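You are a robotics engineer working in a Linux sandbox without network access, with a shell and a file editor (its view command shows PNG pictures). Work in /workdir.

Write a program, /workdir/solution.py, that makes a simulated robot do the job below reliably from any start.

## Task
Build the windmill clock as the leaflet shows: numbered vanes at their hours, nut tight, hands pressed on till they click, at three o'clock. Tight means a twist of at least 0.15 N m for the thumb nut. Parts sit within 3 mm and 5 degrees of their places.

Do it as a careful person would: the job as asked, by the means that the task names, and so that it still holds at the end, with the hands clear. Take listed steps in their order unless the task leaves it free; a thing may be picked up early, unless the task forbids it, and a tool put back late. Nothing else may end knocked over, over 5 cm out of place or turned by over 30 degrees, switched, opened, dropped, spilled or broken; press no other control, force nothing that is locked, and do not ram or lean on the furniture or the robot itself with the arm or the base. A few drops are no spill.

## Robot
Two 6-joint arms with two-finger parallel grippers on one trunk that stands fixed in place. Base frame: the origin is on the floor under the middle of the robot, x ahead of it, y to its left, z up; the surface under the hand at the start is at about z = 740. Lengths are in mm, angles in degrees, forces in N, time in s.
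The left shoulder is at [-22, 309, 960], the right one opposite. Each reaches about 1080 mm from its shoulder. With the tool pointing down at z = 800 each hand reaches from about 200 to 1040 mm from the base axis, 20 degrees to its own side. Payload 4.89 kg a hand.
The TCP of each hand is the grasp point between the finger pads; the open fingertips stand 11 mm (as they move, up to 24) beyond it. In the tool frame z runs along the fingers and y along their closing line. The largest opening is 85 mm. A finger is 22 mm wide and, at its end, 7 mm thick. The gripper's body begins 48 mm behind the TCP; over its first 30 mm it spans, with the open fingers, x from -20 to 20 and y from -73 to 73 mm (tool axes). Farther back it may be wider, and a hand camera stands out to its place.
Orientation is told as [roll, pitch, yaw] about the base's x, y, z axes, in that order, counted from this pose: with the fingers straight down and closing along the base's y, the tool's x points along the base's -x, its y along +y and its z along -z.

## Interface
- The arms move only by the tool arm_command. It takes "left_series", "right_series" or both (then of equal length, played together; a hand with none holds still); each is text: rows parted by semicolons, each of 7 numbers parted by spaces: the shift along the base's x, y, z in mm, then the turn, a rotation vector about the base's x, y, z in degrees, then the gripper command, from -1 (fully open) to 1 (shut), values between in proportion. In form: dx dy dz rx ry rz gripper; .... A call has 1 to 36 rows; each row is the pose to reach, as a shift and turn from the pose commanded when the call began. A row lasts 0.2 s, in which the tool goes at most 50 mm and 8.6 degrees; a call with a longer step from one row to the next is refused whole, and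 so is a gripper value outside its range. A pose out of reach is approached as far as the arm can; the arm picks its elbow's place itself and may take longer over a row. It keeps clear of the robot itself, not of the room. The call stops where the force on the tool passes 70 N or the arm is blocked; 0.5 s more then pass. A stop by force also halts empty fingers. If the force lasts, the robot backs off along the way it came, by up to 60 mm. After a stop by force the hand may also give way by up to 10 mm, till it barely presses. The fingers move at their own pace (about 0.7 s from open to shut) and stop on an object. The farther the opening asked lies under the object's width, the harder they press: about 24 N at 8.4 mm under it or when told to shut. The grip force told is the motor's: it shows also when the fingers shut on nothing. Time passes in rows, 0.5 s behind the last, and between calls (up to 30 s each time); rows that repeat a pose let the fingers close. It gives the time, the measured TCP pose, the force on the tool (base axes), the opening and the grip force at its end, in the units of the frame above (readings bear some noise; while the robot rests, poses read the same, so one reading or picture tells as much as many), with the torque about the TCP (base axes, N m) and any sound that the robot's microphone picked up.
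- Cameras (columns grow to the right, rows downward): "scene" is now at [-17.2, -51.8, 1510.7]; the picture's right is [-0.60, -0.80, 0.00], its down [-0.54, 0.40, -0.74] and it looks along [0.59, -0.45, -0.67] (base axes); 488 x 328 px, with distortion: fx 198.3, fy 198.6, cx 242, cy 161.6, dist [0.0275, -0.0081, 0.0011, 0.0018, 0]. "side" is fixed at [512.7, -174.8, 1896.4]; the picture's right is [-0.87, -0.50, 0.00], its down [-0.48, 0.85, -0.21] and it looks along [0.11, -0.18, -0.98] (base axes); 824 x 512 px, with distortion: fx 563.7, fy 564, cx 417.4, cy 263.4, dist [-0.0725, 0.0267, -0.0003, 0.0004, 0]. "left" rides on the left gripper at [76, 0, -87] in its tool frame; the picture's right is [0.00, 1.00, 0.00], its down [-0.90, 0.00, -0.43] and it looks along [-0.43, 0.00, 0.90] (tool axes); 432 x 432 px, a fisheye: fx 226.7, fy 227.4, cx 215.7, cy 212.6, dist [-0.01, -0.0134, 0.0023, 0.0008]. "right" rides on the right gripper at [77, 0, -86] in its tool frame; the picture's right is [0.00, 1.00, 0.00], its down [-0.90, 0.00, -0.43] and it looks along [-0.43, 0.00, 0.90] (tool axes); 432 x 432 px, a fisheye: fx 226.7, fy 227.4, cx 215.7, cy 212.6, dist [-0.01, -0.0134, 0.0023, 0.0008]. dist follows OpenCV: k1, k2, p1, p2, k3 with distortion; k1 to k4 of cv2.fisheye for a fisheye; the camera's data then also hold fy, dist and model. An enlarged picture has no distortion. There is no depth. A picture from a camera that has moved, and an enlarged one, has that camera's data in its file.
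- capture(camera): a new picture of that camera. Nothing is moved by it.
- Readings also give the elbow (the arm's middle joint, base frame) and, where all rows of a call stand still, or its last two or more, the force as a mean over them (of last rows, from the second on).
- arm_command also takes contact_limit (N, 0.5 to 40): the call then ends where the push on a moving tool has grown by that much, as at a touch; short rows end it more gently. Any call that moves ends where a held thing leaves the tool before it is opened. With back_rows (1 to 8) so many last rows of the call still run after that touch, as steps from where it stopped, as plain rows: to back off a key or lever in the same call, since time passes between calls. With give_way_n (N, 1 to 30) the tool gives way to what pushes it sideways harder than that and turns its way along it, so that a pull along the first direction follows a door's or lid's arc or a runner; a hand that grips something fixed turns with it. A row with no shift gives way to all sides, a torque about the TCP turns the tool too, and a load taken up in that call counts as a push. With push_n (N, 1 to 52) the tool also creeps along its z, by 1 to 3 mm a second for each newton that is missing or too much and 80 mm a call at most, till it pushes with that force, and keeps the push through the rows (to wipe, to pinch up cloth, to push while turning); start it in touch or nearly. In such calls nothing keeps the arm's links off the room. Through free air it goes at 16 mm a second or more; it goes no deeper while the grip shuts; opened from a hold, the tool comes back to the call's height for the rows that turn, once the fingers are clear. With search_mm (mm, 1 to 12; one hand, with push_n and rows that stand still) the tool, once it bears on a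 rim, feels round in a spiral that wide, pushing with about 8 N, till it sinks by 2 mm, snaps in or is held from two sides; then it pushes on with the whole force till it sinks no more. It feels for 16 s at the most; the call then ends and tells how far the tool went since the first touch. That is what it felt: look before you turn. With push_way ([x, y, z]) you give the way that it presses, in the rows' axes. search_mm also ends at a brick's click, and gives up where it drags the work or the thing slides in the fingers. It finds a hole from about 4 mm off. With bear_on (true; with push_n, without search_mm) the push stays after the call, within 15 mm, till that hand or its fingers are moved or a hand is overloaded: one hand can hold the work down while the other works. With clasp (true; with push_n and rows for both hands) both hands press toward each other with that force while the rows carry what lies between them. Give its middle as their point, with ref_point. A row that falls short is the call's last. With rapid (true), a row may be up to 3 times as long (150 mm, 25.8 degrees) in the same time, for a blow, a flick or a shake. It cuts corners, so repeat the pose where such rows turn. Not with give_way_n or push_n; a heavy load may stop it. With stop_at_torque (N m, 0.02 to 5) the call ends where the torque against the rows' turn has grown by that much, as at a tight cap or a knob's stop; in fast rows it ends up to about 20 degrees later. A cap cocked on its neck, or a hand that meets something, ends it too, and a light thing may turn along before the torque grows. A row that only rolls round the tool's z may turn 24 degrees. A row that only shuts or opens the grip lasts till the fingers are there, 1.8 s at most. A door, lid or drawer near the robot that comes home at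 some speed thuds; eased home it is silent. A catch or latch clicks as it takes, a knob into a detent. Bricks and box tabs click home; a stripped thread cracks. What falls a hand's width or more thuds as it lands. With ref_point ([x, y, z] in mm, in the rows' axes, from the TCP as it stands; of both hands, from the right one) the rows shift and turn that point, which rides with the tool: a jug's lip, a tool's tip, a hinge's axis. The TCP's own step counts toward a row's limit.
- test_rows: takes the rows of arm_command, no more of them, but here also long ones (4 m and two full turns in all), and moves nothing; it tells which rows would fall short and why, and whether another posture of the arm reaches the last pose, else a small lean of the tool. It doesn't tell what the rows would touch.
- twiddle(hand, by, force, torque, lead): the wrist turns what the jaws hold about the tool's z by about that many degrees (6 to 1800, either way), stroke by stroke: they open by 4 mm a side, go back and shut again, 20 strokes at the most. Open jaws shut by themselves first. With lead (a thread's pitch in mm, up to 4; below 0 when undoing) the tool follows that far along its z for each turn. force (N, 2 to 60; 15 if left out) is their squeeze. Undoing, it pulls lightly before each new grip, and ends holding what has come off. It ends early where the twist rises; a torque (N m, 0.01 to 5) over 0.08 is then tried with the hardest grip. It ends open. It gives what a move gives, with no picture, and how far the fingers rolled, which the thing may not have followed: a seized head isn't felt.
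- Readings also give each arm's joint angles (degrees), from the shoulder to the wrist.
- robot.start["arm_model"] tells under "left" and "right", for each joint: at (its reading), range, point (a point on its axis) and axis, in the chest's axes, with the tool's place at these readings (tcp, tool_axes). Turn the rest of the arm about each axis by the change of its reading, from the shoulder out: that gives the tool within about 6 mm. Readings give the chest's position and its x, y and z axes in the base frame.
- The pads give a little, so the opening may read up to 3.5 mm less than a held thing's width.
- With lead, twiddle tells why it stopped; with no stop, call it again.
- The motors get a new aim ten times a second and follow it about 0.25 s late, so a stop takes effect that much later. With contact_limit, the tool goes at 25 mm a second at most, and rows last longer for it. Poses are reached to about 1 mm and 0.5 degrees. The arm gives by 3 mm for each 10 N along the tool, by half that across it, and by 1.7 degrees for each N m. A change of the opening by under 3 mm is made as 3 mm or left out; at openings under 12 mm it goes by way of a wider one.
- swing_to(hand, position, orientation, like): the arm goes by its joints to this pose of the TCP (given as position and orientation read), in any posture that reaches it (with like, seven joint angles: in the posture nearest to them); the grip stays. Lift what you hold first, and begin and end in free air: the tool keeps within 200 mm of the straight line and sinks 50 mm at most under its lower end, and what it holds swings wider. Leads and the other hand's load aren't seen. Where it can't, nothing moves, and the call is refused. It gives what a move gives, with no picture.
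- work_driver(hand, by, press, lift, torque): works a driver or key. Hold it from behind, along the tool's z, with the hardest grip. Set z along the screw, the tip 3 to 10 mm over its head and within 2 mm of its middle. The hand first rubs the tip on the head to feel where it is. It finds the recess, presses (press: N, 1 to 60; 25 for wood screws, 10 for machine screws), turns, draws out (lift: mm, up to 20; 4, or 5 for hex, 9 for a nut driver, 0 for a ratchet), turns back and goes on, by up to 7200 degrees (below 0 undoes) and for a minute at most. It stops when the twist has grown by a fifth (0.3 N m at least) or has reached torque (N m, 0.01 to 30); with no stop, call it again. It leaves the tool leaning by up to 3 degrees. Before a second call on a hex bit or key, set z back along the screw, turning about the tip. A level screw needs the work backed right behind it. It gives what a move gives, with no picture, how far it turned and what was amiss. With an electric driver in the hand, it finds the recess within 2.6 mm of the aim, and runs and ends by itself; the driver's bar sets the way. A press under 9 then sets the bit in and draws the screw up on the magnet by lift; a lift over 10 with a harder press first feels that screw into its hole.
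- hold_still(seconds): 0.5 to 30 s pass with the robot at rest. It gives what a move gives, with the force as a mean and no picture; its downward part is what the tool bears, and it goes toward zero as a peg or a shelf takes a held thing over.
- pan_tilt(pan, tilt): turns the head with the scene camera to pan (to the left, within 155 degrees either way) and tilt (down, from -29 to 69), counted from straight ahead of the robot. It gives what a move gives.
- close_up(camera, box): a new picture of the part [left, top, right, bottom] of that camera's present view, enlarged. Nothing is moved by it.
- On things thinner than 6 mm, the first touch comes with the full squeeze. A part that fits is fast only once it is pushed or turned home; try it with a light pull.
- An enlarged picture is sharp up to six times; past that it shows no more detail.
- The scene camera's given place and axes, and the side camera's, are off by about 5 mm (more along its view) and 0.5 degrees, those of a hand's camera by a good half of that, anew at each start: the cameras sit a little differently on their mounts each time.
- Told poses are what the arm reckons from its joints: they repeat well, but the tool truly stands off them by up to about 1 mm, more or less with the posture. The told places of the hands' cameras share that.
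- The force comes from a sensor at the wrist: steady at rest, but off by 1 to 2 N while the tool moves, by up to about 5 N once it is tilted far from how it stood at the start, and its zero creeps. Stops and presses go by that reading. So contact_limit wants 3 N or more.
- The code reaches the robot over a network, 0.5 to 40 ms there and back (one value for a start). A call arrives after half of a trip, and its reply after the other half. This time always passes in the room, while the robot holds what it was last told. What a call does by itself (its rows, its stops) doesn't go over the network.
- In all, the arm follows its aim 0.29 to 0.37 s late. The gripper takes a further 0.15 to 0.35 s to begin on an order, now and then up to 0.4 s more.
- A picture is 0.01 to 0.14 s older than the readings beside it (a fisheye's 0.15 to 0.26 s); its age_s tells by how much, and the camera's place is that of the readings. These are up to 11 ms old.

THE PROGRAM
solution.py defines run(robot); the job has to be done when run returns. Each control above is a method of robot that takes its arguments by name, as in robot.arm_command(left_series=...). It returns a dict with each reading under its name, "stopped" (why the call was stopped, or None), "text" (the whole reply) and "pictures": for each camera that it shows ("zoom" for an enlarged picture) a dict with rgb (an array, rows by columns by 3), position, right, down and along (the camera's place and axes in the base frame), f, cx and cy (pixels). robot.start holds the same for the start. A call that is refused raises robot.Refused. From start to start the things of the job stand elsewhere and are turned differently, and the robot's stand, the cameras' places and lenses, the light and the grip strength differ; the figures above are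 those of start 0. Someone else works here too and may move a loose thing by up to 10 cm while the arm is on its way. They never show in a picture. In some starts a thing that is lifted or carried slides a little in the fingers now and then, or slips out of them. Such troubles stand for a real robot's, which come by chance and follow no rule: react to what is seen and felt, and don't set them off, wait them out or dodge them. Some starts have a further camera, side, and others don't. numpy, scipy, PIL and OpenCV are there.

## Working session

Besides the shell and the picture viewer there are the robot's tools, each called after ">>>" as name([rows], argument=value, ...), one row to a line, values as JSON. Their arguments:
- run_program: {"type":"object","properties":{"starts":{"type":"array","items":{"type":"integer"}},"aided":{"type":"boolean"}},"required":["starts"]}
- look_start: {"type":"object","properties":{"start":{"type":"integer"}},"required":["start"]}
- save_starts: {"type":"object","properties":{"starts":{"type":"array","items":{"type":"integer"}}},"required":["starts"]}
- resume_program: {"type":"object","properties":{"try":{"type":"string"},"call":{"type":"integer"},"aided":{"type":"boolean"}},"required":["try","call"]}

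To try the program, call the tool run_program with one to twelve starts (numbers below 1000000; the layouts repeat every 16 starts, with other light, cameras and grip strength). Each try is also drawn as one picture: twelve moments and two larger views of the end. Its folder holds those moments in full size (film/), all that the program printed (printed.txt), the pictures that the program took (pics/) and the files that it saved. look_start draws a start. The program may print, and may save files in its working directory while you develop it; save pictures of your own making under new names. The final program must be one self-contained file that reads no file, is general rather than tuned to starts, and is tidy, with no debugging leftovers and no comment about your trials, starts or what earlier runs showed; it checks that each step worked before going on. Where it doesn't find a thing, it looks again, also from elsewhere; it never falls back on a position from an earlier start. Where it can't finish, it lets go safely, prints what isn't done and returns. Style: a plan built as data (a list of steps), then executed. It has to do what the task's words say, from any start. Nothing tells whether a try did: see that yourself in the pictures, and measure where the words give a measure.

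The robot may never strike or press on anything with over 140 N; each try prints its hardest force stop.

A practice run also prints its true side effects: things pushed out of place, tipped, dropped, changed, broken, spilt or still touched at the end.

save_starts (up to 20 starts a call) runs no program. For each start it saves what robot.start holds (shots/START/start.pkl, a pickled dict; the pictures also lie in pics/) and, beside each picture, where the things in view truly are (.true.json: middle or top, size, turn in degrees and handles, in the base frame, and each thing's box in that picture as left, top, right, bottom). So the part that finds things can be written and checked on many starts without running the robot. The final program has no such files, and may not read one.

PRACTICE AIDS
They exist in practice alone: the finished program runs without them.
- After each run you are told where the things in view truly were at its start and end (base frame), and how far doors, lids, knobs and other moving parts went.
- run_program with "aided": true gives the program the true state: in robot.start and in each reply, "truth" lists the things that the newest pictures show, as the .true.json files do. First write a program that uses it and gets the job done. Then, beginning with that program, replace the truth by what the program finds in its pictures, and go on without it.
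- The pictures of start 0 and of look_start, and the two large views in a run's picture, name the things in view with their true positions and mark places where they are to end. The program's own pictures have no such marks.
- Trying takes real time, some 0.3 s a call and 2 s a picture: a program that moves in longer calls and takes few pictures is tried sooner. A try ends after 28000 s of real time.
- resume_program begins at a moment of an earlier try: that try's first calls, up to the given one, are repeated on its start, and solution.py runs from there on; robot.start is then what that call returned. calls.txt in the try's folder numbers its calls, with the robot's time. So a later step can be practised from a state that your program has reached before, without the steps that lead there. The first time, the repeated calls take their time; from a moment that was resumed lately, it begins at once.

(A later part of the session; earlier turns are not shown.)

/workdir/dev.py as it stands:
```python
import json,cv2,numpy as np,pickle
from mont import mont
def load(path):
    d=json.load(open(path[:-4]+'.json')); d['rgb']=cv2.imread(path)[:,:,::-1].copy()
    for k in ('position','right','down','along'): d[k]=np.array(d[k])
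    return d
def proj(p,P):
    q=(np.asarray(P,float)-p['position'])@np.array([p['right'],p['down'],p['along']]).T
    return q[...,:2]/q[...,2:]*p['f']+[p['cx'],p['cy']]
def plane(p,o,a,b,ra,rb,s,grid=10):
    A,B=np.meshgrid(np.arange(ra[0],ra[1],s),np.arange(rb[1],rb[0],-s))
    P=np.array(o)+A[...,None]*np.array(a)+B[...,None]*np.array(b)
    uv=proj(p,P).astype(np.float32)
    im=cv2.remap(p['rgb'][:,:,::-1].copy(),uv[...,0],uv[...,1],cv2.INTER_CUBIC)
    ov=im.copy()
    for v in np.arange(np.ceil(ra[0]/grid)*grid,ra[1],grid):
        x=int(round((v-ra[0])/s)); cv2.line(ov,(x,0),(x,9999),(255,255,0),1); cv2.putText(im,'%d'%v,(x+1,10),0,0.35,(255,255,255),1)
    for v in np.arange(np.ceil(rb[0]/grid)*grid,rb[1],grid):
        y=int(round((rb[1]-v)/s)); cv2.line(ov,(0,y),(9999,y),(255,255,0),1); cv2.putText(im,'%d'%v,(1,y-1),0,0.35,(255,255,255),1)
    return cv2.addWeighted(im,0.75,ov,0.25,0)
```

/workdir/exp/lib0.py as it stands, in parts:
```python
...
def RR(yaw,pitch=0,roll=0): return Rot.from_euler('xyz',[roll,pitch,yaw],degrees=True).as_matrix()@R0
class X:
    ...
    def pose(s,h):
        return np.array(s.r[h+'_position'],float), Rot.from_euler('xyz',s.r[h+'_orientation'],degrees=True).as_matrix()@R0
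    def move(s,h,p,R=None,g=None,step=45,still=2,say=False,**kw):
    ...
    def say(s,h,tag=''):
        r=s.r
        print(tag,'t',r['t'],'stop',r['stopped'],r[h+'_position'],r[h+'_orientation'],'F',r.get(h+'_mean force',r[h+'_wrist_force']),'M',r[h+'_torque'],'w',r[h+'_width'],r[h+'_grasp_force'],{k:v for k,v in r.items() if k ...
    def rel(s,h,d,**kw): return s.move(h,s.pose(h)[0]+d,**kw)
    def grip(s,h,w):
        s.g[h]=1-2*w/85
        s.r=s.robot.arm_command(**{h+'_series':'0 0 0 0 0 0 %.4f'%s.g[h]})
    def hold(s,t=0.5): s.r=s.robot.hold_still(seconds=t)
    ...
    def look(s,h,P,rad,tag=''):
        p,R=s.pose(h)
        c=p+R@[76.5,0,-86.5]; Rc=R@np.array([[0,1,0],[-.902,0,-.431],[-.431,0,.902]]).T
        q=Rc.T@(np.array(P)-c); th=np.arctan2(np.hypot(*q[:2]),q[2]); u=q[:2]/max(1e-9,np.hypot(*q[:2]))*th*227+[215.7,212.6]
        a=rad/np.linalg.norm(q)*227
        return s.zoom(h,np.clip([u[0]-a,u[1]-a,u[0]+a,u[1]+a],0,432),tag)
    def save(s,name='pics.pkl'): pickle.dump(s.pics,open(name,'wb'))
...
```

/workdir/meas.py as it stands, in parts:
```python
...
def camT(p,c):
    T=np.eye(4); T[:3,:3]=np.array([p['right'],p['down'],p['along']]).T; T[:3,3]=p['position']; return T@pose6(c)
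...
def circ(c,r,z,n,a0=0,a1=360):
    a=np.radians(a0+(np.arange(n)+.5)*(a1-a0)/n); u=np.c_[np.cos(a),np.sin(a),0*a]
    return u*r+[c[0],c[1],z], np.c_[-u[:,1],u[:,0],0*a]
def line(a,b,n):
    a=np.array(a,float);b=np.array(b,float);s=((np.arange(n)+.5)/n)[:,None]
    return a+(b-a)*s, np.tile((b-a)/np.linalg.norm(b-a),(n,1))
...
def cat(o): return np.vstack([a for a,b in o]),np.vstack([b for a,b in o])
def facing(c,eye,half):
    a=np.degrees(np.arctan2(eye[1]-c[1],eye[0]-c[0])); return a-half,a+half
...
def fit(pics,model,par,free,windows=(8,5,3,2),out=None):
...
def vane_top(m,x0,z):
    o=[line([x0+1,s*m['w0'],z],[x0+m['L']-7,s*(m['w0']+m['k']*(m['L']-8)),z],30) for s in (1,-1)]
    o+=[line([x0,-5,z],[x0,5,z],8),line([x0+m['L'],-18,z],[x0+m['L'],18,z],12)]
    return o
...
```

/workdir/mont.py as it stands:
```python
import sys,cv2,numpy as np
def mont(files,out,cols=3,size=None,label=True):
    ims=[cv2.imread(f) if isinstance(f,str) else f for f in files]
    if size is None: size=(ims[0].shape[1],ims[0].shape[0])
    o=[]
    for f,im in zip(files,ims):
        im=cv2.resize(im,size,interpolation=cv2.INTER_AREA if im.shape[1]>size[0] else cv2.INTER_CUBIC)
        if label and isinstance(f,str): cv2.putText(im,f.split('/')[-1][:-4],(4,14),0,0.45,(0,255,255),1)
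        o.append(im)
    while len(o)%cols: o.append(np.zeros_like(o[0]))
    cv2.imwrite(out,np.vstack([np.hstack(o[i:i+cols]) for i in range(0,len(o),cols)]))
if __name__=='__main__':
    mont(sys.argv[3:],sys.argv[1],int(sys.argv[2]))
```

View /workdir/tmp/a.png

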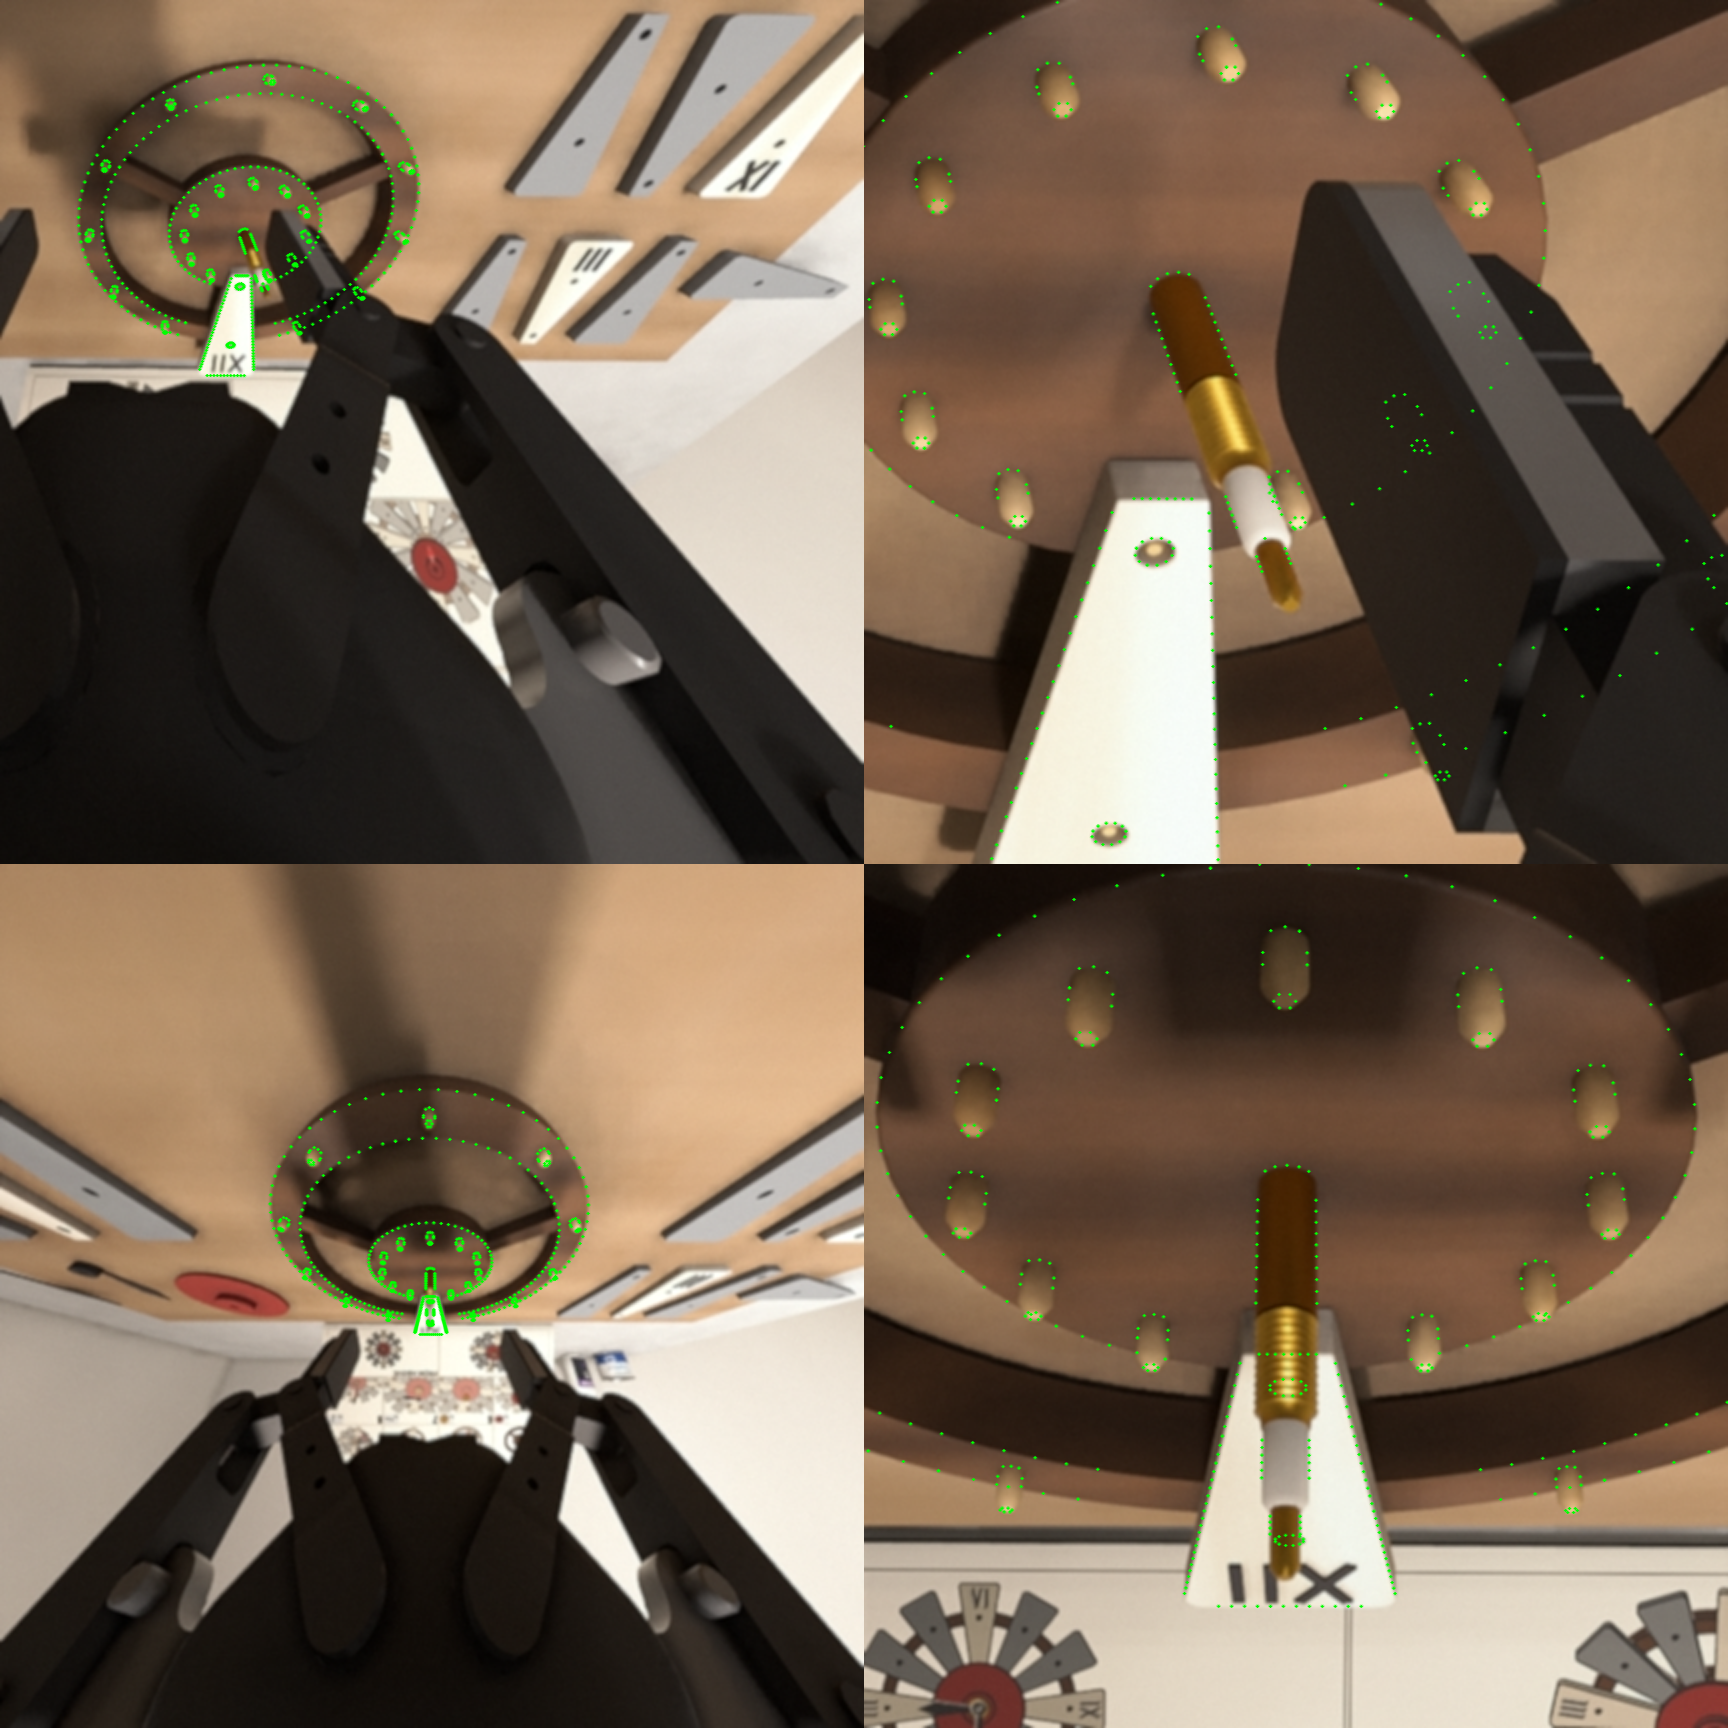

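```bash
cd /workdir; cat > meas2.py <<'EOF'
from meas import *
P=pickle.load(open('runs/005_start8/pics.pkl','rb')); cam=pickle.load(open('tmp/par.pkl','rb'))['cam']
c0=np.zeros(2)
def cover(m,eye,p):
    return cat([circ(c0,m['r'],m['t'],90),circ(c0,m['r'],0,30,*facing(c0,eye,50)),circ(c0,m['rb'],m['h'],40),circ(c0,m['rb'],m['t'],20,*facing(c0,eye,60)),circ(c0,m['hole'],m['h'],24)])
d=fit(P[22:26],cover,dict(cam=cam,pose=[921,-265,749,0,0,0],r=54,t=5,rb=19,h=16,hole=4.5),[('pose',[0,1,2])]+[(k,None) for k in 'r t rb h hole'.split()],(10,8,5,3,2))
def hand(m,eye,p):
    o=[circ(c0,m['r'],m['h'],40),circ(c0,m['r'],0,12,*facing(c0,eye,50)),circ(c0,m['hole'],m['hh'],16)]
    for s in (1,-1):
        o+=[line([12,s*m['w0'],m['t']],[m['x1'],s*m['w1'],m['t']],25),line([m['x1'],s*m['w1'],m['t']],[m['L'],0,m['t']],12)]
    return cat(o)
fr=[(k,None) for k in 'r h hole hh w0 t x1 w1 L'.split()]
d=fit(P[26:30],hand,dict(cam=cam,pose=[856.5,-365,749,0,0,0],r=9,h=10,hole=3,hh=9,w0=3.7,t=2,x1=52,w1=9,L=74),[('pose',[0,1,2,5])]+fr,(10,8,5,3,2))
def nut(m,eye,p):
    a=np.arange(13)*np.pi/6; V=m['r']*np.c_[np.cos(a),np.sin(a)]
    o=[line([*V[i],m['h']],[*V[i+1],m['h']],5) for i in range(12)]+[circ(c0,m['hole'],m['h'],30)]
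    return cat(o)
d=fit(P[34:38],nut,dict(cam=cam,pose=[735,-495,740,0,0,-12],r=14,h=10,hole=4.2),[('pose',[0,1,5])]+[(k,None) for k in 'r h hole'.split()],(16,10,8,5,3,2))
def vane(m,eye,p):
    return cat(vane_top(m,0,m['t'])+[circ([m['p1'],0],m['hole'],m['t'],16),circ([m['p2'],0],m['hole'],m['t'],16)])
for pics,po in ((P[38:42],[691,-362,749,0,0,0]),(P[42:46],[811,-296,749,0,0,180])):
    d=fit(pics,vane,dict(cam=cam,pose=po,L=120,w0=7.1,k=.153,t=9,p1=11,p2=78,hole=3),[('pose',[0,1,5])]+[(k,None) for k in 'L w0 k t p1 p2 hole'.split()],(10,8,5,3,2)); print(d['k'])
def fix(p):
    p=dict(p); T=camT(p,cam); p['position']=T[:3,3]; p['right'],p['down'],p['along']=T[:3,:3].T; return p
ims=[plane(fix(P[20]),[836.1,-15.1,749],[0,-1,0],[0,0,1],(-10,10),(15,85),0.08,2),
 plane(fix(P[42]),[811,-296,758],[0,1,0],[-1,0,0],(-30,30),(-5,135),0.16,5),
 plane(fix(P[30]),[890,-468,754],[0.755,-0.656,0],[0.656,0.755,0],(-25,25),(-70,70),0.16,5),
 plane(fix(P[26]),[856.5,-365,759],[0,-1,0],[1,0,0],(-12,12),(-14,21),0.04,1)]
cv2.imwrite('tmp/a.png',np.hstack([i[:870] for i in ims]))
EOF
time python3 meas2.py
```

```text
median res 0.35935737821619473 698
{'pose': [921.04, -265.01, 749.23, 0.0, 0.0, 0.0], 'r': [55.73], 't': [4.98], 'rb': [19.77], 'h': [14.85], 'hole': [4.5]}
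median res 0.4028760811598312 491
{'pose': [856.05, -365.05, 749.73, 0.0, 0.0, -0.07], 'r': [9.02], 'h': [8.77], 'hole': [2.82], 'hh': [8.92], 'w0': [3.97], 't': [0.38], 'x1': [51.8], 'w1': [9.31], 'L': [74.6]}
median res 0.3184880308419058 314
{'pose': [735.1, -494.97, 740.0, 0.0, 0.0, -12.15], 'r': [13.51], 'h': [10.54], 'hole': [4.3]}
median res 0.21985435067595252 442
{'pose': [691.28, -362.0, 749.0, 0.0, 0.0, -0.06], 'L': [119.5], 'w0': [6.94], 'k': [0.15], 't': [8.93], 'p1': [10.87], 'p2': [77.74], 'hole': [2.97]}
[0.15053762]
median res 0.13621515014403401 448
{'pose': [810.7, -296.11, 749.0, 0.0, 0.0, 179.94], 'L': [119.43], 'w0': [7.06], 'k': [0.15], 't': [9.07], 'p1': [10.87], 'p2': [77.7], 'hole': [2.89]}
[0.1499642]
real	0m2.633s
user	0m2.585s
sys	0m0.206s
```

View /workdir/tmp/a.png

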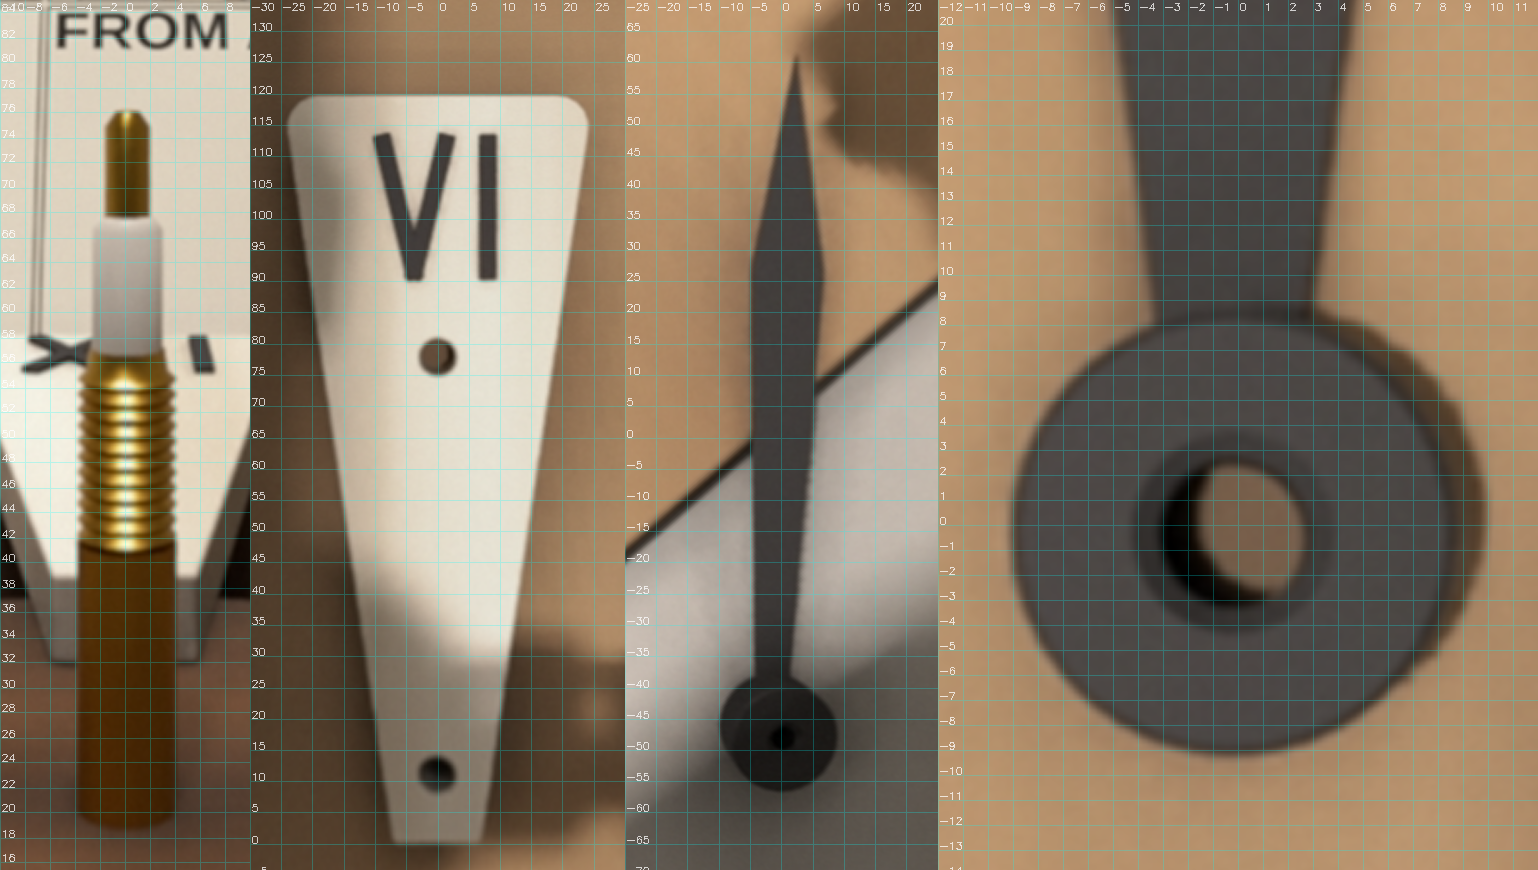

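```bash
cd /workdir; cat > exp/e2.py <<'EOF'
def ext(w): return np.interp(w,[0,20,30,40,50,65,85],[23.8,24,23.3,22.2,20.7,17.5,11])
def run(robot):
    x=X(robot); h='right'
    x.move('left',[500,450,1050],RR(0))
    C=np.array([836.05,-15.1,0.])
    def exact(p,R):
        x.move(h,p,R); x.move(h,p,R,still=1)
    def tp(P): 
        p,R=x.pose(h); return p+R@P
    # vane to 2 o'clock
    x.g[h]=1-2*58/85
    g=np.array([691.1+72,-230,749+1.5+ext(38)])
    exact(g+[0,0,40],RR(0)); exact(g,RR(0)); x.look(h,tp([10,0,15]),75,'before')
    x.grip(h,0); x.hold(); x.say(h,'gripped'); x.look(h,tp([10,0,15]),75,'gripped')
    x.rel(h,[0,0,50]); x.say(h,'lifted'); x.look(h,tp([10,0,15]),75,'lifted')
    a=np.radians(-60); t=C+[104*np.cos(a),104*np.sin(a),g[2]+20]
    exact(t+[0,0,25],RR(-60)); x.look(h,tp([10,0,15]),75,'hover'); exact(t+[0,0,10],RR(-60)); x.say(h,'above')
    x.move(h,t-[0,0,3],RR(-60),step=1.5,contact_limit=5); x.say(h,'seated, expected %s'%t); x.look(h,tp([10,0,15]),75,'seated')
    x.grip(h,48); x.hold(); x.say(h,'open'); x.rel(h,[0,0,40]); x.look(h,C+[45,-80,778],80,'placed')
    # VI
    g=np.array([811.1-72,-296,749+1.5+ext(38)])
    x.g[h]=1-2*58/85
    x.move(h,g+[0,0,70],RR(0)); x.move(h,g+[0,0,70],RR(90)); x.move(h,g+[0,0,70],RR(170)); exact(g+[0,0,40],RR(180)); x.say(h,'VI'); print(x.r['right_joint angles'])
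    x.move(h,g+[0,0,70],RR(90)); x.move(h,g+[0,0,70],RR(0))
    exact(g+[0,0,40],RR(0)); exact(g,RR(0)); x.grip(h,0); x.hold(); x.say(h,'gripped');x.rel(h,[0,0,50]); x.look(h,tp([-10,0,15]),75,'lifted')
    t=C+[-104,0,g[2]+20]
    exact(t+[0,0,25],RR(0)); exact(t+[1.2,0,10],RR(0))
    x.move(h,t+[1.2,0,-3],RR(0),step=1.5,contact_limit=5); x.say(h,'seated 1.2 off, expected %s'%t); x.look(h,tp([-10,0,15]),75,'seated')
    x.grip(h,48); x.hold(); x.say(h,'open'); x.rel(h,[0,0,70]); x.look(h,C+[-90,0,778],80,'placed')
    # push at frame
    x.grip(h,0); x.move(h,C+[-70,-125,850],RR(0)); x.move(h,C+[-70,-125,780],RR(0))
    x.move(h,C+[-70*.6,-125*.6,780],RR(0),step=2,contact_limit=12); x.say(h,'pushed frame'); x.hold(); x.say(h)
    x.move(h,C+[-70,-125,780],RR(0)); x.move(h,C+[-70,-125,870],RR(0)); x.look(h,C+[0,0,770],100,'frame')
    x.save()
EOF
cat exp/lib0.py exp/e2.py > solution.py
```

```text
(no output)
```

>>> run_program(starts=[8])

```text
start 8: the program ran to its end; ended at 81 s after 55 calls; force stops 0; side effects: none; picture: runs/006_start8/film.png
truly, at the start (base frame, mm): plain vane middle [750.0, -230.0, 753.0], turned -90.0 degrees; plain vane middle [750.0, 200.0, 753.0], turned -90.0 degrees; number three vane middle [910.0, 266.0, 754.0], turned 90.0 degrees; plain vane middle [750.0, -362.0, 753.0], turned -90.0 degrees; plain vane middle [750.0, 266.0, 753.0], turned 90.0 degrees; number six vane middle [750.0, -296.0, 754.0], turned 90.0 degrees; plain vane middle [706.0, 432.0, 753.0], turned 138.0 degrees; plain vane middle [910.0, 200.0, 753.0], turned -90.0 degrees; number nine vane middle [750.0, 332.0, 754.0], turned -90.0 degrees; plain vane middle [910.0, 332.0, 753.0], turned -90.0 degrees; plain vane middle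 [895.0, 436.0, 753.0], turned 173.0 degrees; hub cover middle [920.0, -265.0, 757.0], turned -90.0 degrees; thumb nut middle [734.0, -495.0, 745.0], turned -132.0 degrees; hour hand middle [888.0, -365.0, 754.0], turned 0.0 degrees; minute hand middle [890.0, -468.0, 754.0], turned -41.0 degrees
truly, at the end (base frame, mm): plain vane middle [901.0, -55.0, 773.0], turned -152.0 degrees; plain vane middle [750.0, 200.0, 753.0], turned -90.0 degrees; number three vane middle [910.0, 266.0, 754.0], turned 90.0 degrees; plain vane middle [750.0, -362.0, 753.0], turned -90.0 degrees; plain vane middle [750.0, 266.0, 753.0], turned 90.0 degrees; number six vane middle [766.0, 28.0, 774.0], turned 89.0 degrees; plain vane middle [706.0, 432.0, 753.0], turned 138.0 degrees; plain vane middle [910.0, 200.0, 753.0], turned -90.0 degrees; number nine vane middle [750.0, 332.0, 754.0], turned -90.0 degrees; plain vane middle [910.0, 332.0, 753.0], turned -90.0 degrees; plain vane middle [895.0, 436.0, 753.0], turned 173.0 degrees; hub cover middle [920.0, -265.0, 757.0], turned -90.0 degrees; thumb nut middle [734.0, -495.0, 745.0], turned -132.0 degrees; hour hand middle [888.0, -365.0, 754.0], turned 0.0 degrees; minute hand middle [890.0, -468.0, 754.0], turned -41.0 degrees; clock work board middle [835.0, -15.0, 744.0], turned -90.0 degrees
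gripped t 11.1 stop None [763.3, -230.2, 772.2] [0.0, 0.1, 0.0] F [0.58, 0.06, 0.25] M [0.02, 0.06, 0.01] w 39.2 37.1 
lifted t 12.6 stop None [763.2, -230.2, 822.4] [0.0, 0.0, 0.0] F [0.0, 0.07, -0.6] M [0.03, 0.05, 0.01] w 39.2 37.9 
above t 18.8 stop None [887.7, -105.4, 802.6] [0.1, 0.1, -59.7] F [-0.2, 0.2, 0.0] M [-0.03, -0.03, 0.0] w 39.2 37.3 
seated, expected [ 888.05       -105.16664199  792.92      ] t 21.7 stop None [887.8, -105.2, 792.2] [0.0, 0.0, -59.9] F [-0.61, -1.01, 3.74] M [0.04, 0.02, 0.14] w 39.2 37.7 
open t 24.4 stop None [887.8, -105.2, 792.2] [0.0, 0.0, -59.9] F [-0.03, -0.43, -0.03] M [0.03, 0.04, 0.01] w 48.0 0.0 
VI t 37.2 stop None [739.3, -293.9, 825.7] [0.5, 0.1, 174.7] F [0.0, 0.1, -0.2] M [-0.01, 0.0, 0.01] w 58.0 0.1 
[-0.5, 37.6, 0.0, 88.1, 125.8, 90.5, -175.2]
gripped t 51.9 stop None [739.1, -295.8, 773.2] [0.1, 0.1, 0.3] F [0.18, -0.15, -0.56] M [0.04, 0.03, 0.0] w 38.4 37.9 
 t 61.0 stop stopped in row 6 (right hand): the force on the tool changed by as much as was asked; the commanded pose now lies on the row's line, as far along as the tool got [732.9, -15.3, 799.9] [-0.1, -0.2, 0.3] F [-0.7, -0.4, 0.6] M [0.11, 0.03, 0.01] w 38.4 37.7 {'stopped in row 6 (right hand)': "the force on the tool changed by as much as was asked; the commanded pose now lies on the row's line, as far along as the tool got"}
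seated 1.2 off, expected [732.05 -15.1  792.92] t 61.0 stop stopped in row 6 (right hand): the force on the tool changed by as much as was asked; the commanded pose now lies on the row's line, as far along as the tool got [732.9, -15.3, 799.9] [-0.1, -0.2, 0.3] F [-0.7, -0.4, 0.6] M [0.11, 0.03, 0.01] w 38.4 37.7 {'stopped in row 6 (right hand)': "the force on the tool changed by as much as was asked; the commanded pose now lies on the row's line, as far along as the tool got"}
open t 63.3 stop None [733.6, -15.4, 799.8] [-0.1, -0.2, 0.3] F [0.09, -0.16, -0.04] M [0.04, 0.04, 0.0] w 48.0 0.2 
pushed frame t 76.7 stop None [794.6, -90.0, 780.7] [0.0, -0.2, -0.1] F [-1.21, -2.18, 0.47] M [0.13, -0.08, 0.01] w 0.0 28.7 
 t 77.7 stop None [794.6, -90.0, 780.7] [0.0, -0.2, -0.1] F [-1.05, -2.11, 0.66] M [0.07, -0.11, 0.02] w 0.0 28.7
```

```bash
cd /workdir; cat > show.py <<'EOF'
import sys,pickle,cv2
from mont import mont
P=pickle.load(open(sys.argv[1],'rb')); idx=[int(a) for a in sys.argv[3:]] or range(len(P))
mont([cv2.putText(P[i]['rgb'][:,:,::-1].copy(),'%d %s'%(i,P[i]['tag']),(4,14),0,0.5,(0,255,255),1) for i in idx],'tmp/a.png',int(sys.argv[2]),size=(400,400))
EOF
python3 show.py runs/006_start8/pics.pkl 4
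```

```text
(no output)
```

View /workdir/tmp/a.png

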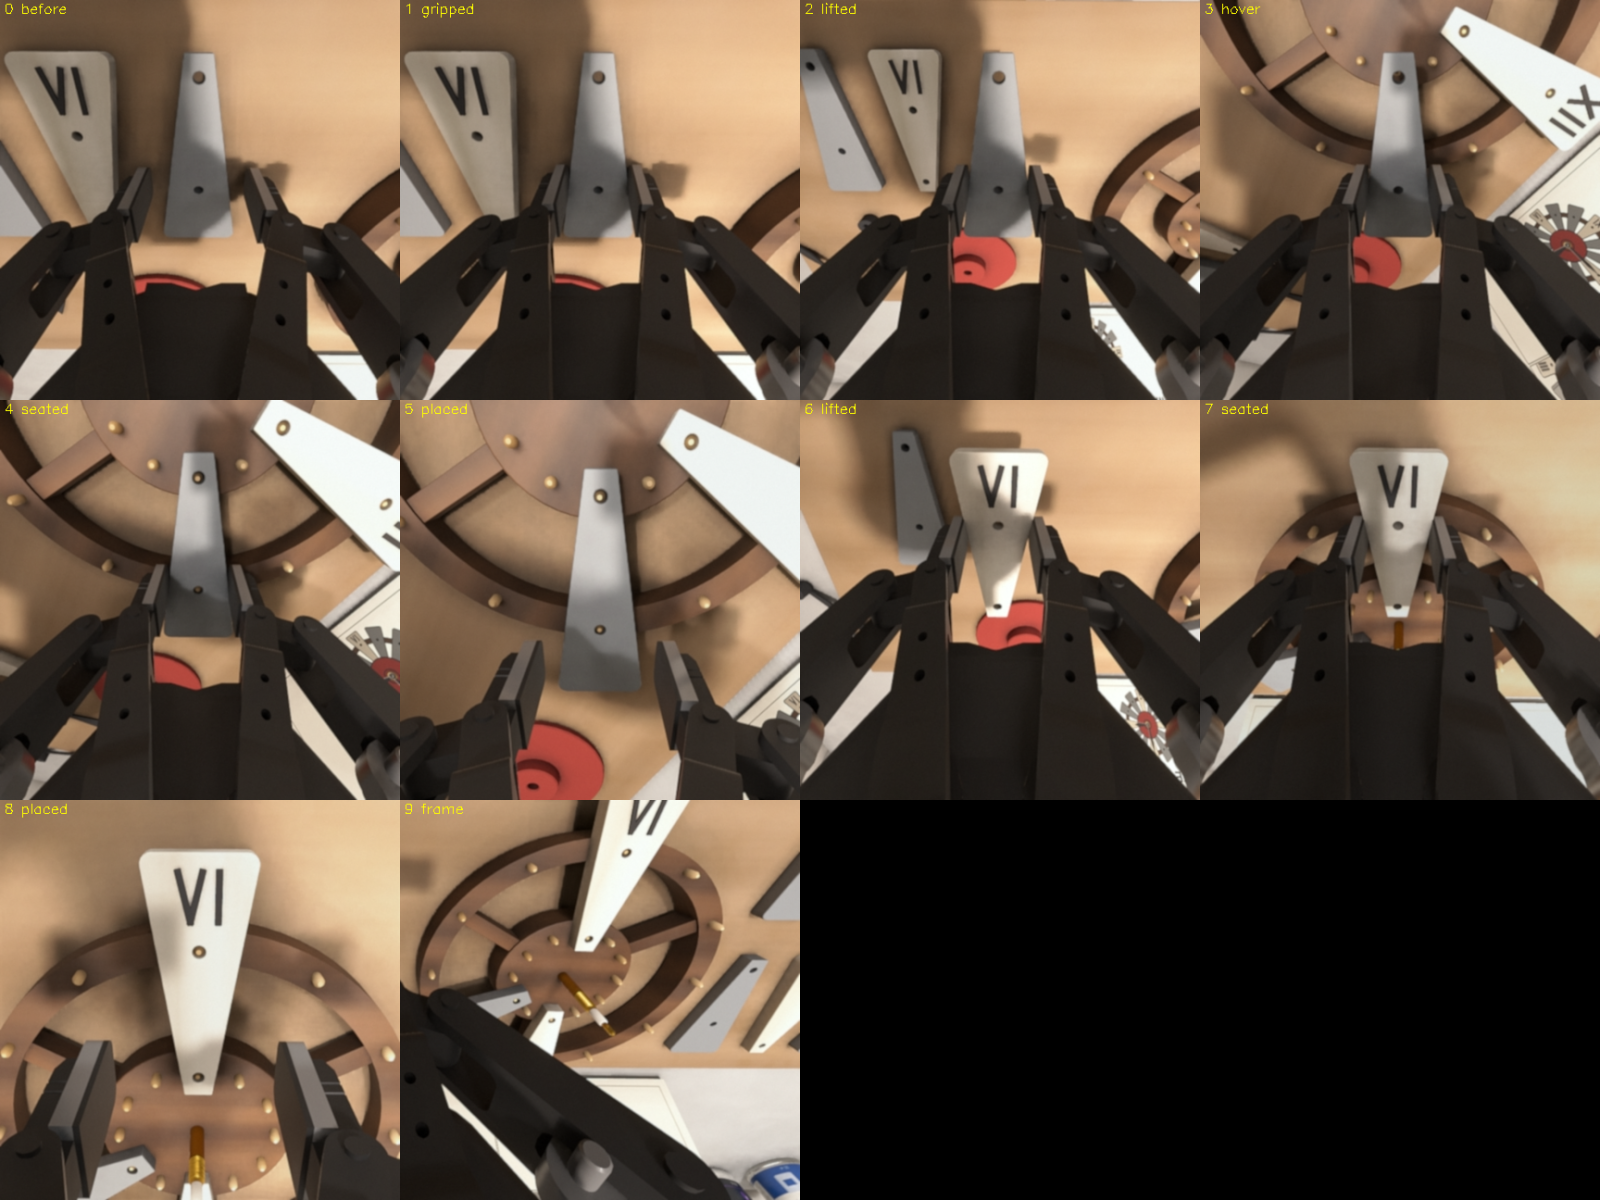

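```bash
cd /workdir; python3 -c "
import cv2
im=cv2.imread('runs/006_start8/film.png'); cv2.imwrite('tmp/a.png',im[600:])"
cat > exp/e3.py <<'EOF'
def ext(w): return np.interp(w,[0,20,30,40,50,65,85],[23.8,24,23.3,22.2,20.7,17.5,11])
def run(robot):
    x=X(robot); h='right'
    x.move('left',[500,450,1050],RR(0))
    C=np.array([836.05,-15.1,0.])
    def exact(p,R):
        x.move(h,p,R); x.move(h,p,R,still=1)
    def tp(P): 
        p,R=x.pose(h); return p+R@P
    def pick(g,R,w,tag):
        x.g[h]=1-2*w/85; x.move(h,[g[0],g[1],880],R)
        exact(g+[0,0,30],R); exact(g,R); x.grip(h,0); x.hold(); x.say(h,'gripped '+tag); x.move(h,[g[0],g[1],880],R); x.look(h,tp([0,0,20]),60,tag)
    for y,ang in ((-230,-120),(-362,120)):
        g=np.array([691.1+72,y,749+1.5+ext(38)]); pick(g,RR(0),58,'vane')
        a=np.radians(ang); t=C+[104*np.cos(a),104*np.sin(a),g[2]+20]
        x.move(h,t+[0,0,80],RR(ang)); exact(t+[0,0,10],RR(ang))
        x.move(h,t-[0,0,3],RR(ang),step=1.5,contact_limit=4); x.say(h,'seated')
        x.grip(h,48); x.rel(h,[0,0,80])
    # cover
    g=np.array([921.05,-265,749+5+1+ext(40)]); pick(g,RR(0),60,'cover')
    t=C+[0,0,g[2]+29]
    exact(t+[0,0,70],RR(0)); exact(t+[0,0,50],RR(0)); x.look(h,tp([0,0,20]),60,'cover hover')
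    x.move(h,t-[0,0,3],RR(0),step=2,contact_limit=4); x.say(h,'cover seated %s'%t); x.look(h,tp([0,0,20]),60,'cover seated')
    x.grip(h,55); x.rel(h,[0,0,70])
    # nut
    g=np.array([735.1,-495,740+1+ext(26)]); pick(g,RR(3),42,'nut')
    t=C+[0,0,g[2]-740+749+44]
    exact(t+[0,0,50],RR(0)); exact(t+[0,0,35],RR(0)); x.look(h,tp([0,0,20]),30,'nut hover')
    x.move(h,t,RR(0),step=2,contact_limit=4); x.say(h,'nut touch; seat %s'%t); x.look(h,tp([0,0,20]),30,'nut touch')
    for k in range(4):
        x.r=robot.twiddle(hand=h,by=1800,lead=1.25,torque=0.25); x.say(h,'twiddle'); x.look(h,tp([0,0,20]),40,'twiddled')
        if 'tight' in x.r['text'] or 'rose' in x.r['text']: break
    x.look(h,tp([0,0,20]),100,'twiddled')
    x.save()
EOF
cat exp/lib0.py exp/e3.py > solution.py
```

```text
(no output)
```

View /workdir/tmp/a.png

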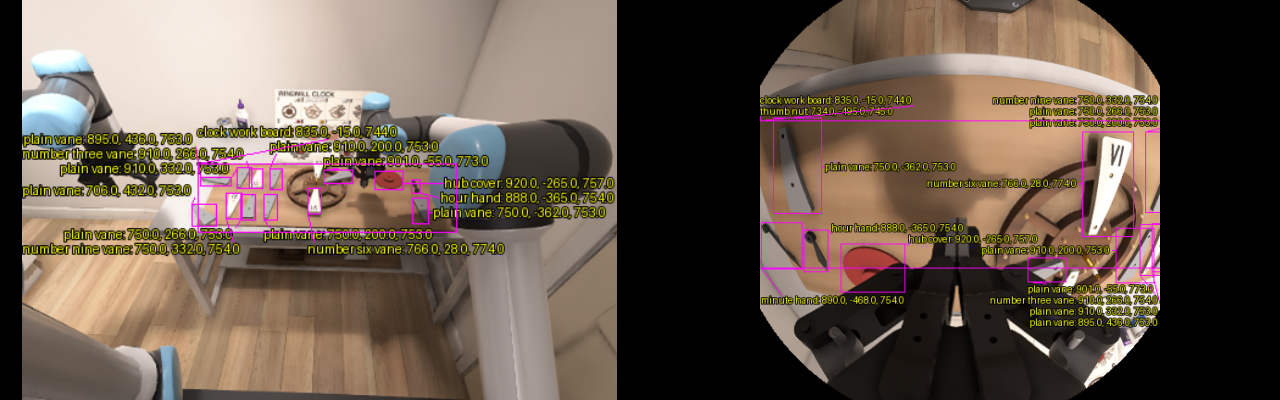

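>>> run_program(starts=[8])

```text
start 8: the program ran to its end; ended at 109 s after 74 calls; force stops 0; side effects: clock base is still touched; picture: runs/007_start8/film.png
truly, at the start (base frame, mm): plain vane middle [750.0, -230.0, 753.0], turned -90.0 degrees; plain vane middle [750.0, 200.0, 753.0], turned -90.0 degrees; number three vane middle [910.0, 266.0, 754.0], turned 90.0 degrees; plain vane middle [750.0, -362.0, 753.0], turned -90.0 degrees; plain vane middle [750.0, 266.0, 753.0], turned 90.0 degrees; number six vane middle [750.0, -296.0, 754.0], turned 90.0 degrees; plain vane middle [706.0, 432.0, 753.0], turned 138.0 degrees; plain vane middle [910.0, 200.0, 753.0], turned -90.0 degrees; number nine vane middle [750.0, 332.0, 754.0], turned -90.0 degrees; plain vane middle [910.0, 332.0, 753.0], turned -90.0 degrees; plain vane middle [895.0, 436.0, 753.0], turned 173.0 degrees; hub cover middle [920.0, -265.0, 757.0], turned -90.0 degrees; thumb nut middle [734.0, -495.0, 745.0], turned -132.0 degrees; hour hand middle [888.0, -365.0, 754.0], turned 0.0 degrees; minute hand middle [890.0, -468.0, 754.0], turned -41.0 degrees
truly, at the end (base frame, mm): plain vane middle [789.0, -95.0, 773.0], turned 151.0 degrees; plain vane middle [750.0, 200.0, 753.0], turned -90.0 degrees; number three vane middle [910.0, 266.0, 754.0], turned 90.0 degrees; plain vane middle [789.0, 65.0, 773.0], turned 30.0 degrees; plain vane middle [750.0, 266.0, 753.0], turned 90.0 degrees; number six vane middle [750.0, -296.0, 754.0], turned 90.0 degrees; plain vane middle [706.0, 432.0, 753.0], turned 138.0 degrees; plain vane middle [910.0, 200.0, 753.0], turned -90.0 degrees; number nine vane middle [750.0, 332.0, 754.0], turned -90.0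 degrees; plain vane middle [910.0, 332.0, 753.0], turned -90.0 degrees; plain vane middle [895.0, 436.0, 753.0], turned 173.0 degrees; hub cover middle [834.0, -15.0, 786.0], turned -90.0 degrees; thumb nut middle [762.0, -368.0, 754.0], turned -133.0 degrees; hour hand middle [888.0, -365.0, 754.0], turned 0.0 degrees; minute hand middle [890.0, -468.0, 754.0], turned -41.0 degrees; clock frame middle [852.0, -15.0, 787.0], turned -90.0 degrees
the tool changed by as much as was asked; the commanded pose now lies on the row's line, as far along as the tool got [836.1, -15.1, 806.5] [-0.2, 0.0, 0.1] F [-1.43, -0.65, 4.09] M [0.01, -0.1, 0.03] w 40.0 37.9 {'stopped in row 29 (right hand)': "the force on the tool changed by as much as was asked; the commanded pose now lies on the row's line, as far along as the tool got"}
gripped nut t 90.8 stop None [735.0, -494.7, 765.3] [0.1, 0.2, 3.0] F [0.4, 0.5, 4.52] M [0.13, -0.02, 0.01] w 26.0 37.4 
 t 94.2 stop stopped in row 6 (right hand): the held thing left the tool; the commanded pose is now the measured one [781.5, -275.3, 873.6] [0.0, 0.0, 1.6] F [-0.3, -0.2, 0.0] M [0.06, -0.04, 0.01] w 0.0 30.7 {'heard': 'thud', 'stopped in row 6 (right hand)': 'the held thing left the tool; the commanded pose is now the measured one'}
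 t 100.3 stop stopped in row 5 (right hand): the force on the tool changed by as much as was asked; the commanded pose now lies on the row's line, as far along as the tool got [835.8, -14.4, 848.3] [0.2, -0.2, 0.0] F [0.1, -0.1, 1.0] M [0.03, -0.03, 0.01] w 0.0 30.4 {'stopped in row 5 (right hand)': "the force on the tool changed by as much as was asked; the commanded pose now lies on the row's line, as far along as the tool got"}
nut touch; seat [836.05 -15.1  817.58] t 100.3 stop stopped in row 5 (right hand): the force on the tool changed by as much as was asked; the commanded pose now lies on the row's line, as far along as the tool got [835.8, -14.4, 848.3] [0.2, -0.2, 0.0] F [0.1, -0.1, 1.0] M [0.03, -0.03, 0.01] w 0.0 30.4 {'stopped in row 5 (right hand)': "the force on the tool changed by as much as was asked; the commanded pose now lies on the row's line, as far along as the tool got"}
twiddle t 102.5 stop the jaws are shut, and hold nothing [835.8, -14.5, 848.3] [0.2, -0.2, 0.0] F [0.0, -0.05, 0.31] M [0.0, -0.03, 0.01] w 0.0 30.8 {'fingers rolled': 0.0, 'strokes': 0}
twiddle t 104.7 stop the jaws are shut, and hold nothing [835.8, -14.4, 848.3] [0.2, -0.2, 0.0] F [-0.02, -0.03, 0.28] M [0.03, 0.01, 0.01] w 0.0 30.9 {'fingers rolled': 0.0, 'strokes': 0}
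twiddle t 106.9 stop the jaws are shut, and hold nothing [835.8, -14.4, 848.3] [0.2, -0.2, 0.0] F [-0.02, 0.0, 0.34] M [-0.01, 0.01, 0.01] w 0.0 30.7 {'fingers rolled': 0.0, 'strokes': 0}
twiddle t 109.1 stop the jaws are shut, and hold nothing [835.8, -14.4, 848.3] [0.2, -0.2, 0.0] F [-0.03, -0.04, 0.34] M [0.04, 0.01, 0.0] w 0.0 29.9 {'fingers rolled': 0.0, 'strokes': 0}
```

```bash
cd /workdir; sed -n '55,64p' runs/007_start8/calls.txt | tr '\n' ';'; grep -E 'gripped|seated' runs/007_start8/printed.txt | sed 's/stopped in row.*tool got \[/STOP [/' | cut -c1-170; sed -i "s/print(tag,'t',r\['t'\],'stop',r\['stopped'\]/print(tag,'t',r['t'],'stop',(r['stopped'] or '')[:70]/; s/if k not in KNOWN and not k.startswith(('left','right'))/if k not in KNOWN and not k.startswith(('left','right','stopped'))/" exp/lib0.py
cat > exp/e4.py <<'EOF'
def ext(w): return np.interp(w,[0,20,30,40,50,65,85],[23.8,24,23.3,22.2,20.7,17.5,11])
def run(robot):
    x=X(robot); h='right'; x.g[h]=1
    C=np.array([835.6,-15.1,0.])
    def exact(p,R):
        x.move(h,p,R); x.move(h,p,R,still=1)
    def tp(P): 
        p,R=x.pose(h); return p+R@P
    def pick(g,R,w,tag):
        x.g[h]=1-2*w/85; x.move(h,[g[0],g[1],880],R)
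        exact(g+[0,0,30],R); exact(g,R); x.grip(h,0); x.hold(); x.say(h,'gripped '+tag); x.move(h,[g[0],g[1],860],R); x.look(h,tp([0,0,20]),30,tag)
    g=np.array([763.1,-368,749+1.5+ext(26)]); pick(g,RR(2),42,'nut')
    t=C+[0,0,g[2]+44]
    exact(t+[0,0,45],RR(0)); exact(t+[0,0,35],RR(0)); x.look(h,tp([0,0,20]),30,'nut hover')
    x.move(h,t,RR(0),step=2,contact_limit=4); x.say(h,'nut touch; seat %s'%t); x.look(h,tp([0,0,20]),30,'nut touch')
    for k in range(3):
        t0=time.time()
        x.r=robot.twiddle(hand=h,by=1800,lead=1.25,torque=0.25); x.say(h,'twiddle %d'%(time.time()-t0)); x.look(h,tp([0,0,20]),60,'twiddled')
        if x.r['stopped']: break
    print(x.r['text'][-600:])
    x.save()
EOF
cat exp/lib0.py exp/e4.py > solution.py
```

```text
55 89.8 s arm_command;56 90.8 s hold_still;57 92.5 s arm_command;58 92.5 s close_up;59 94.2 s arm_command;60 96.3 s arm_command;61 97.6 s arm_command;62 98.7 s arm_command;63 98.7 s close_up;64 100.3 s arm_command;gripped vane t 12.4 stop None [763.0, -230.5, 772.6] [0.0, 0.1, 0.0] F [0.15, 0.07, 0.4] M [0.04, 0.01, 0.01] w 39.2 37.7 
seated t 22.4 stop STOP [783.8, -105.6, 799.5] [-0.1, 0.2, -119.9] F [-0.1, -1.0, 0.4] M [0.1, 0.07, 0.02] w 39.2 37.3 {'stopped in row 6 (right hand)': "the force on the
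gripped vane t 37.5 stop None [762.8, -361.5, 773.0] [-0.1, 0.0, 0.0] F [0.3, -0.17, 0.15] M [0.04, 0.08, 0.0] w 39.2 38.0 
seated t 47.7 stop STOP [784.0, 75.6, 800.0] [-0.2, -0.1, 119.8] F [-0.2, 0.4, 0.0] M [0.02, 0.05, 0.01] w 39.2 37.5 {'stopped in row 5 (right hand)': "the force on the t
gripped cover t 62.9 stop None [921.8, -265.0, 777.3] [-0.1, 0.0, -0.2] F [-0.05, -0.13, -0.07] M [0.02, -0.01, 0.01] w 40.0 37.4 
cover seated [836.05 -15.1  806.2 ] t 76.6 stop STOP [836.1, -15.1, 806.5] [-0.2, 0.0, 0.1] F [-1.43, -0.65, 4.09] M [0.01, -0.1, 0.03] w 40.0 37.9 {'stopped in row 29 (r
gripped nut t 90.8 stop None [735.0, -494.7, 765.3] [0.1, 0.2, 3.0] F [0.4, 0.5, 4.52] M [0.13, -0.02, 0.01] w 26.0 37.4 
```

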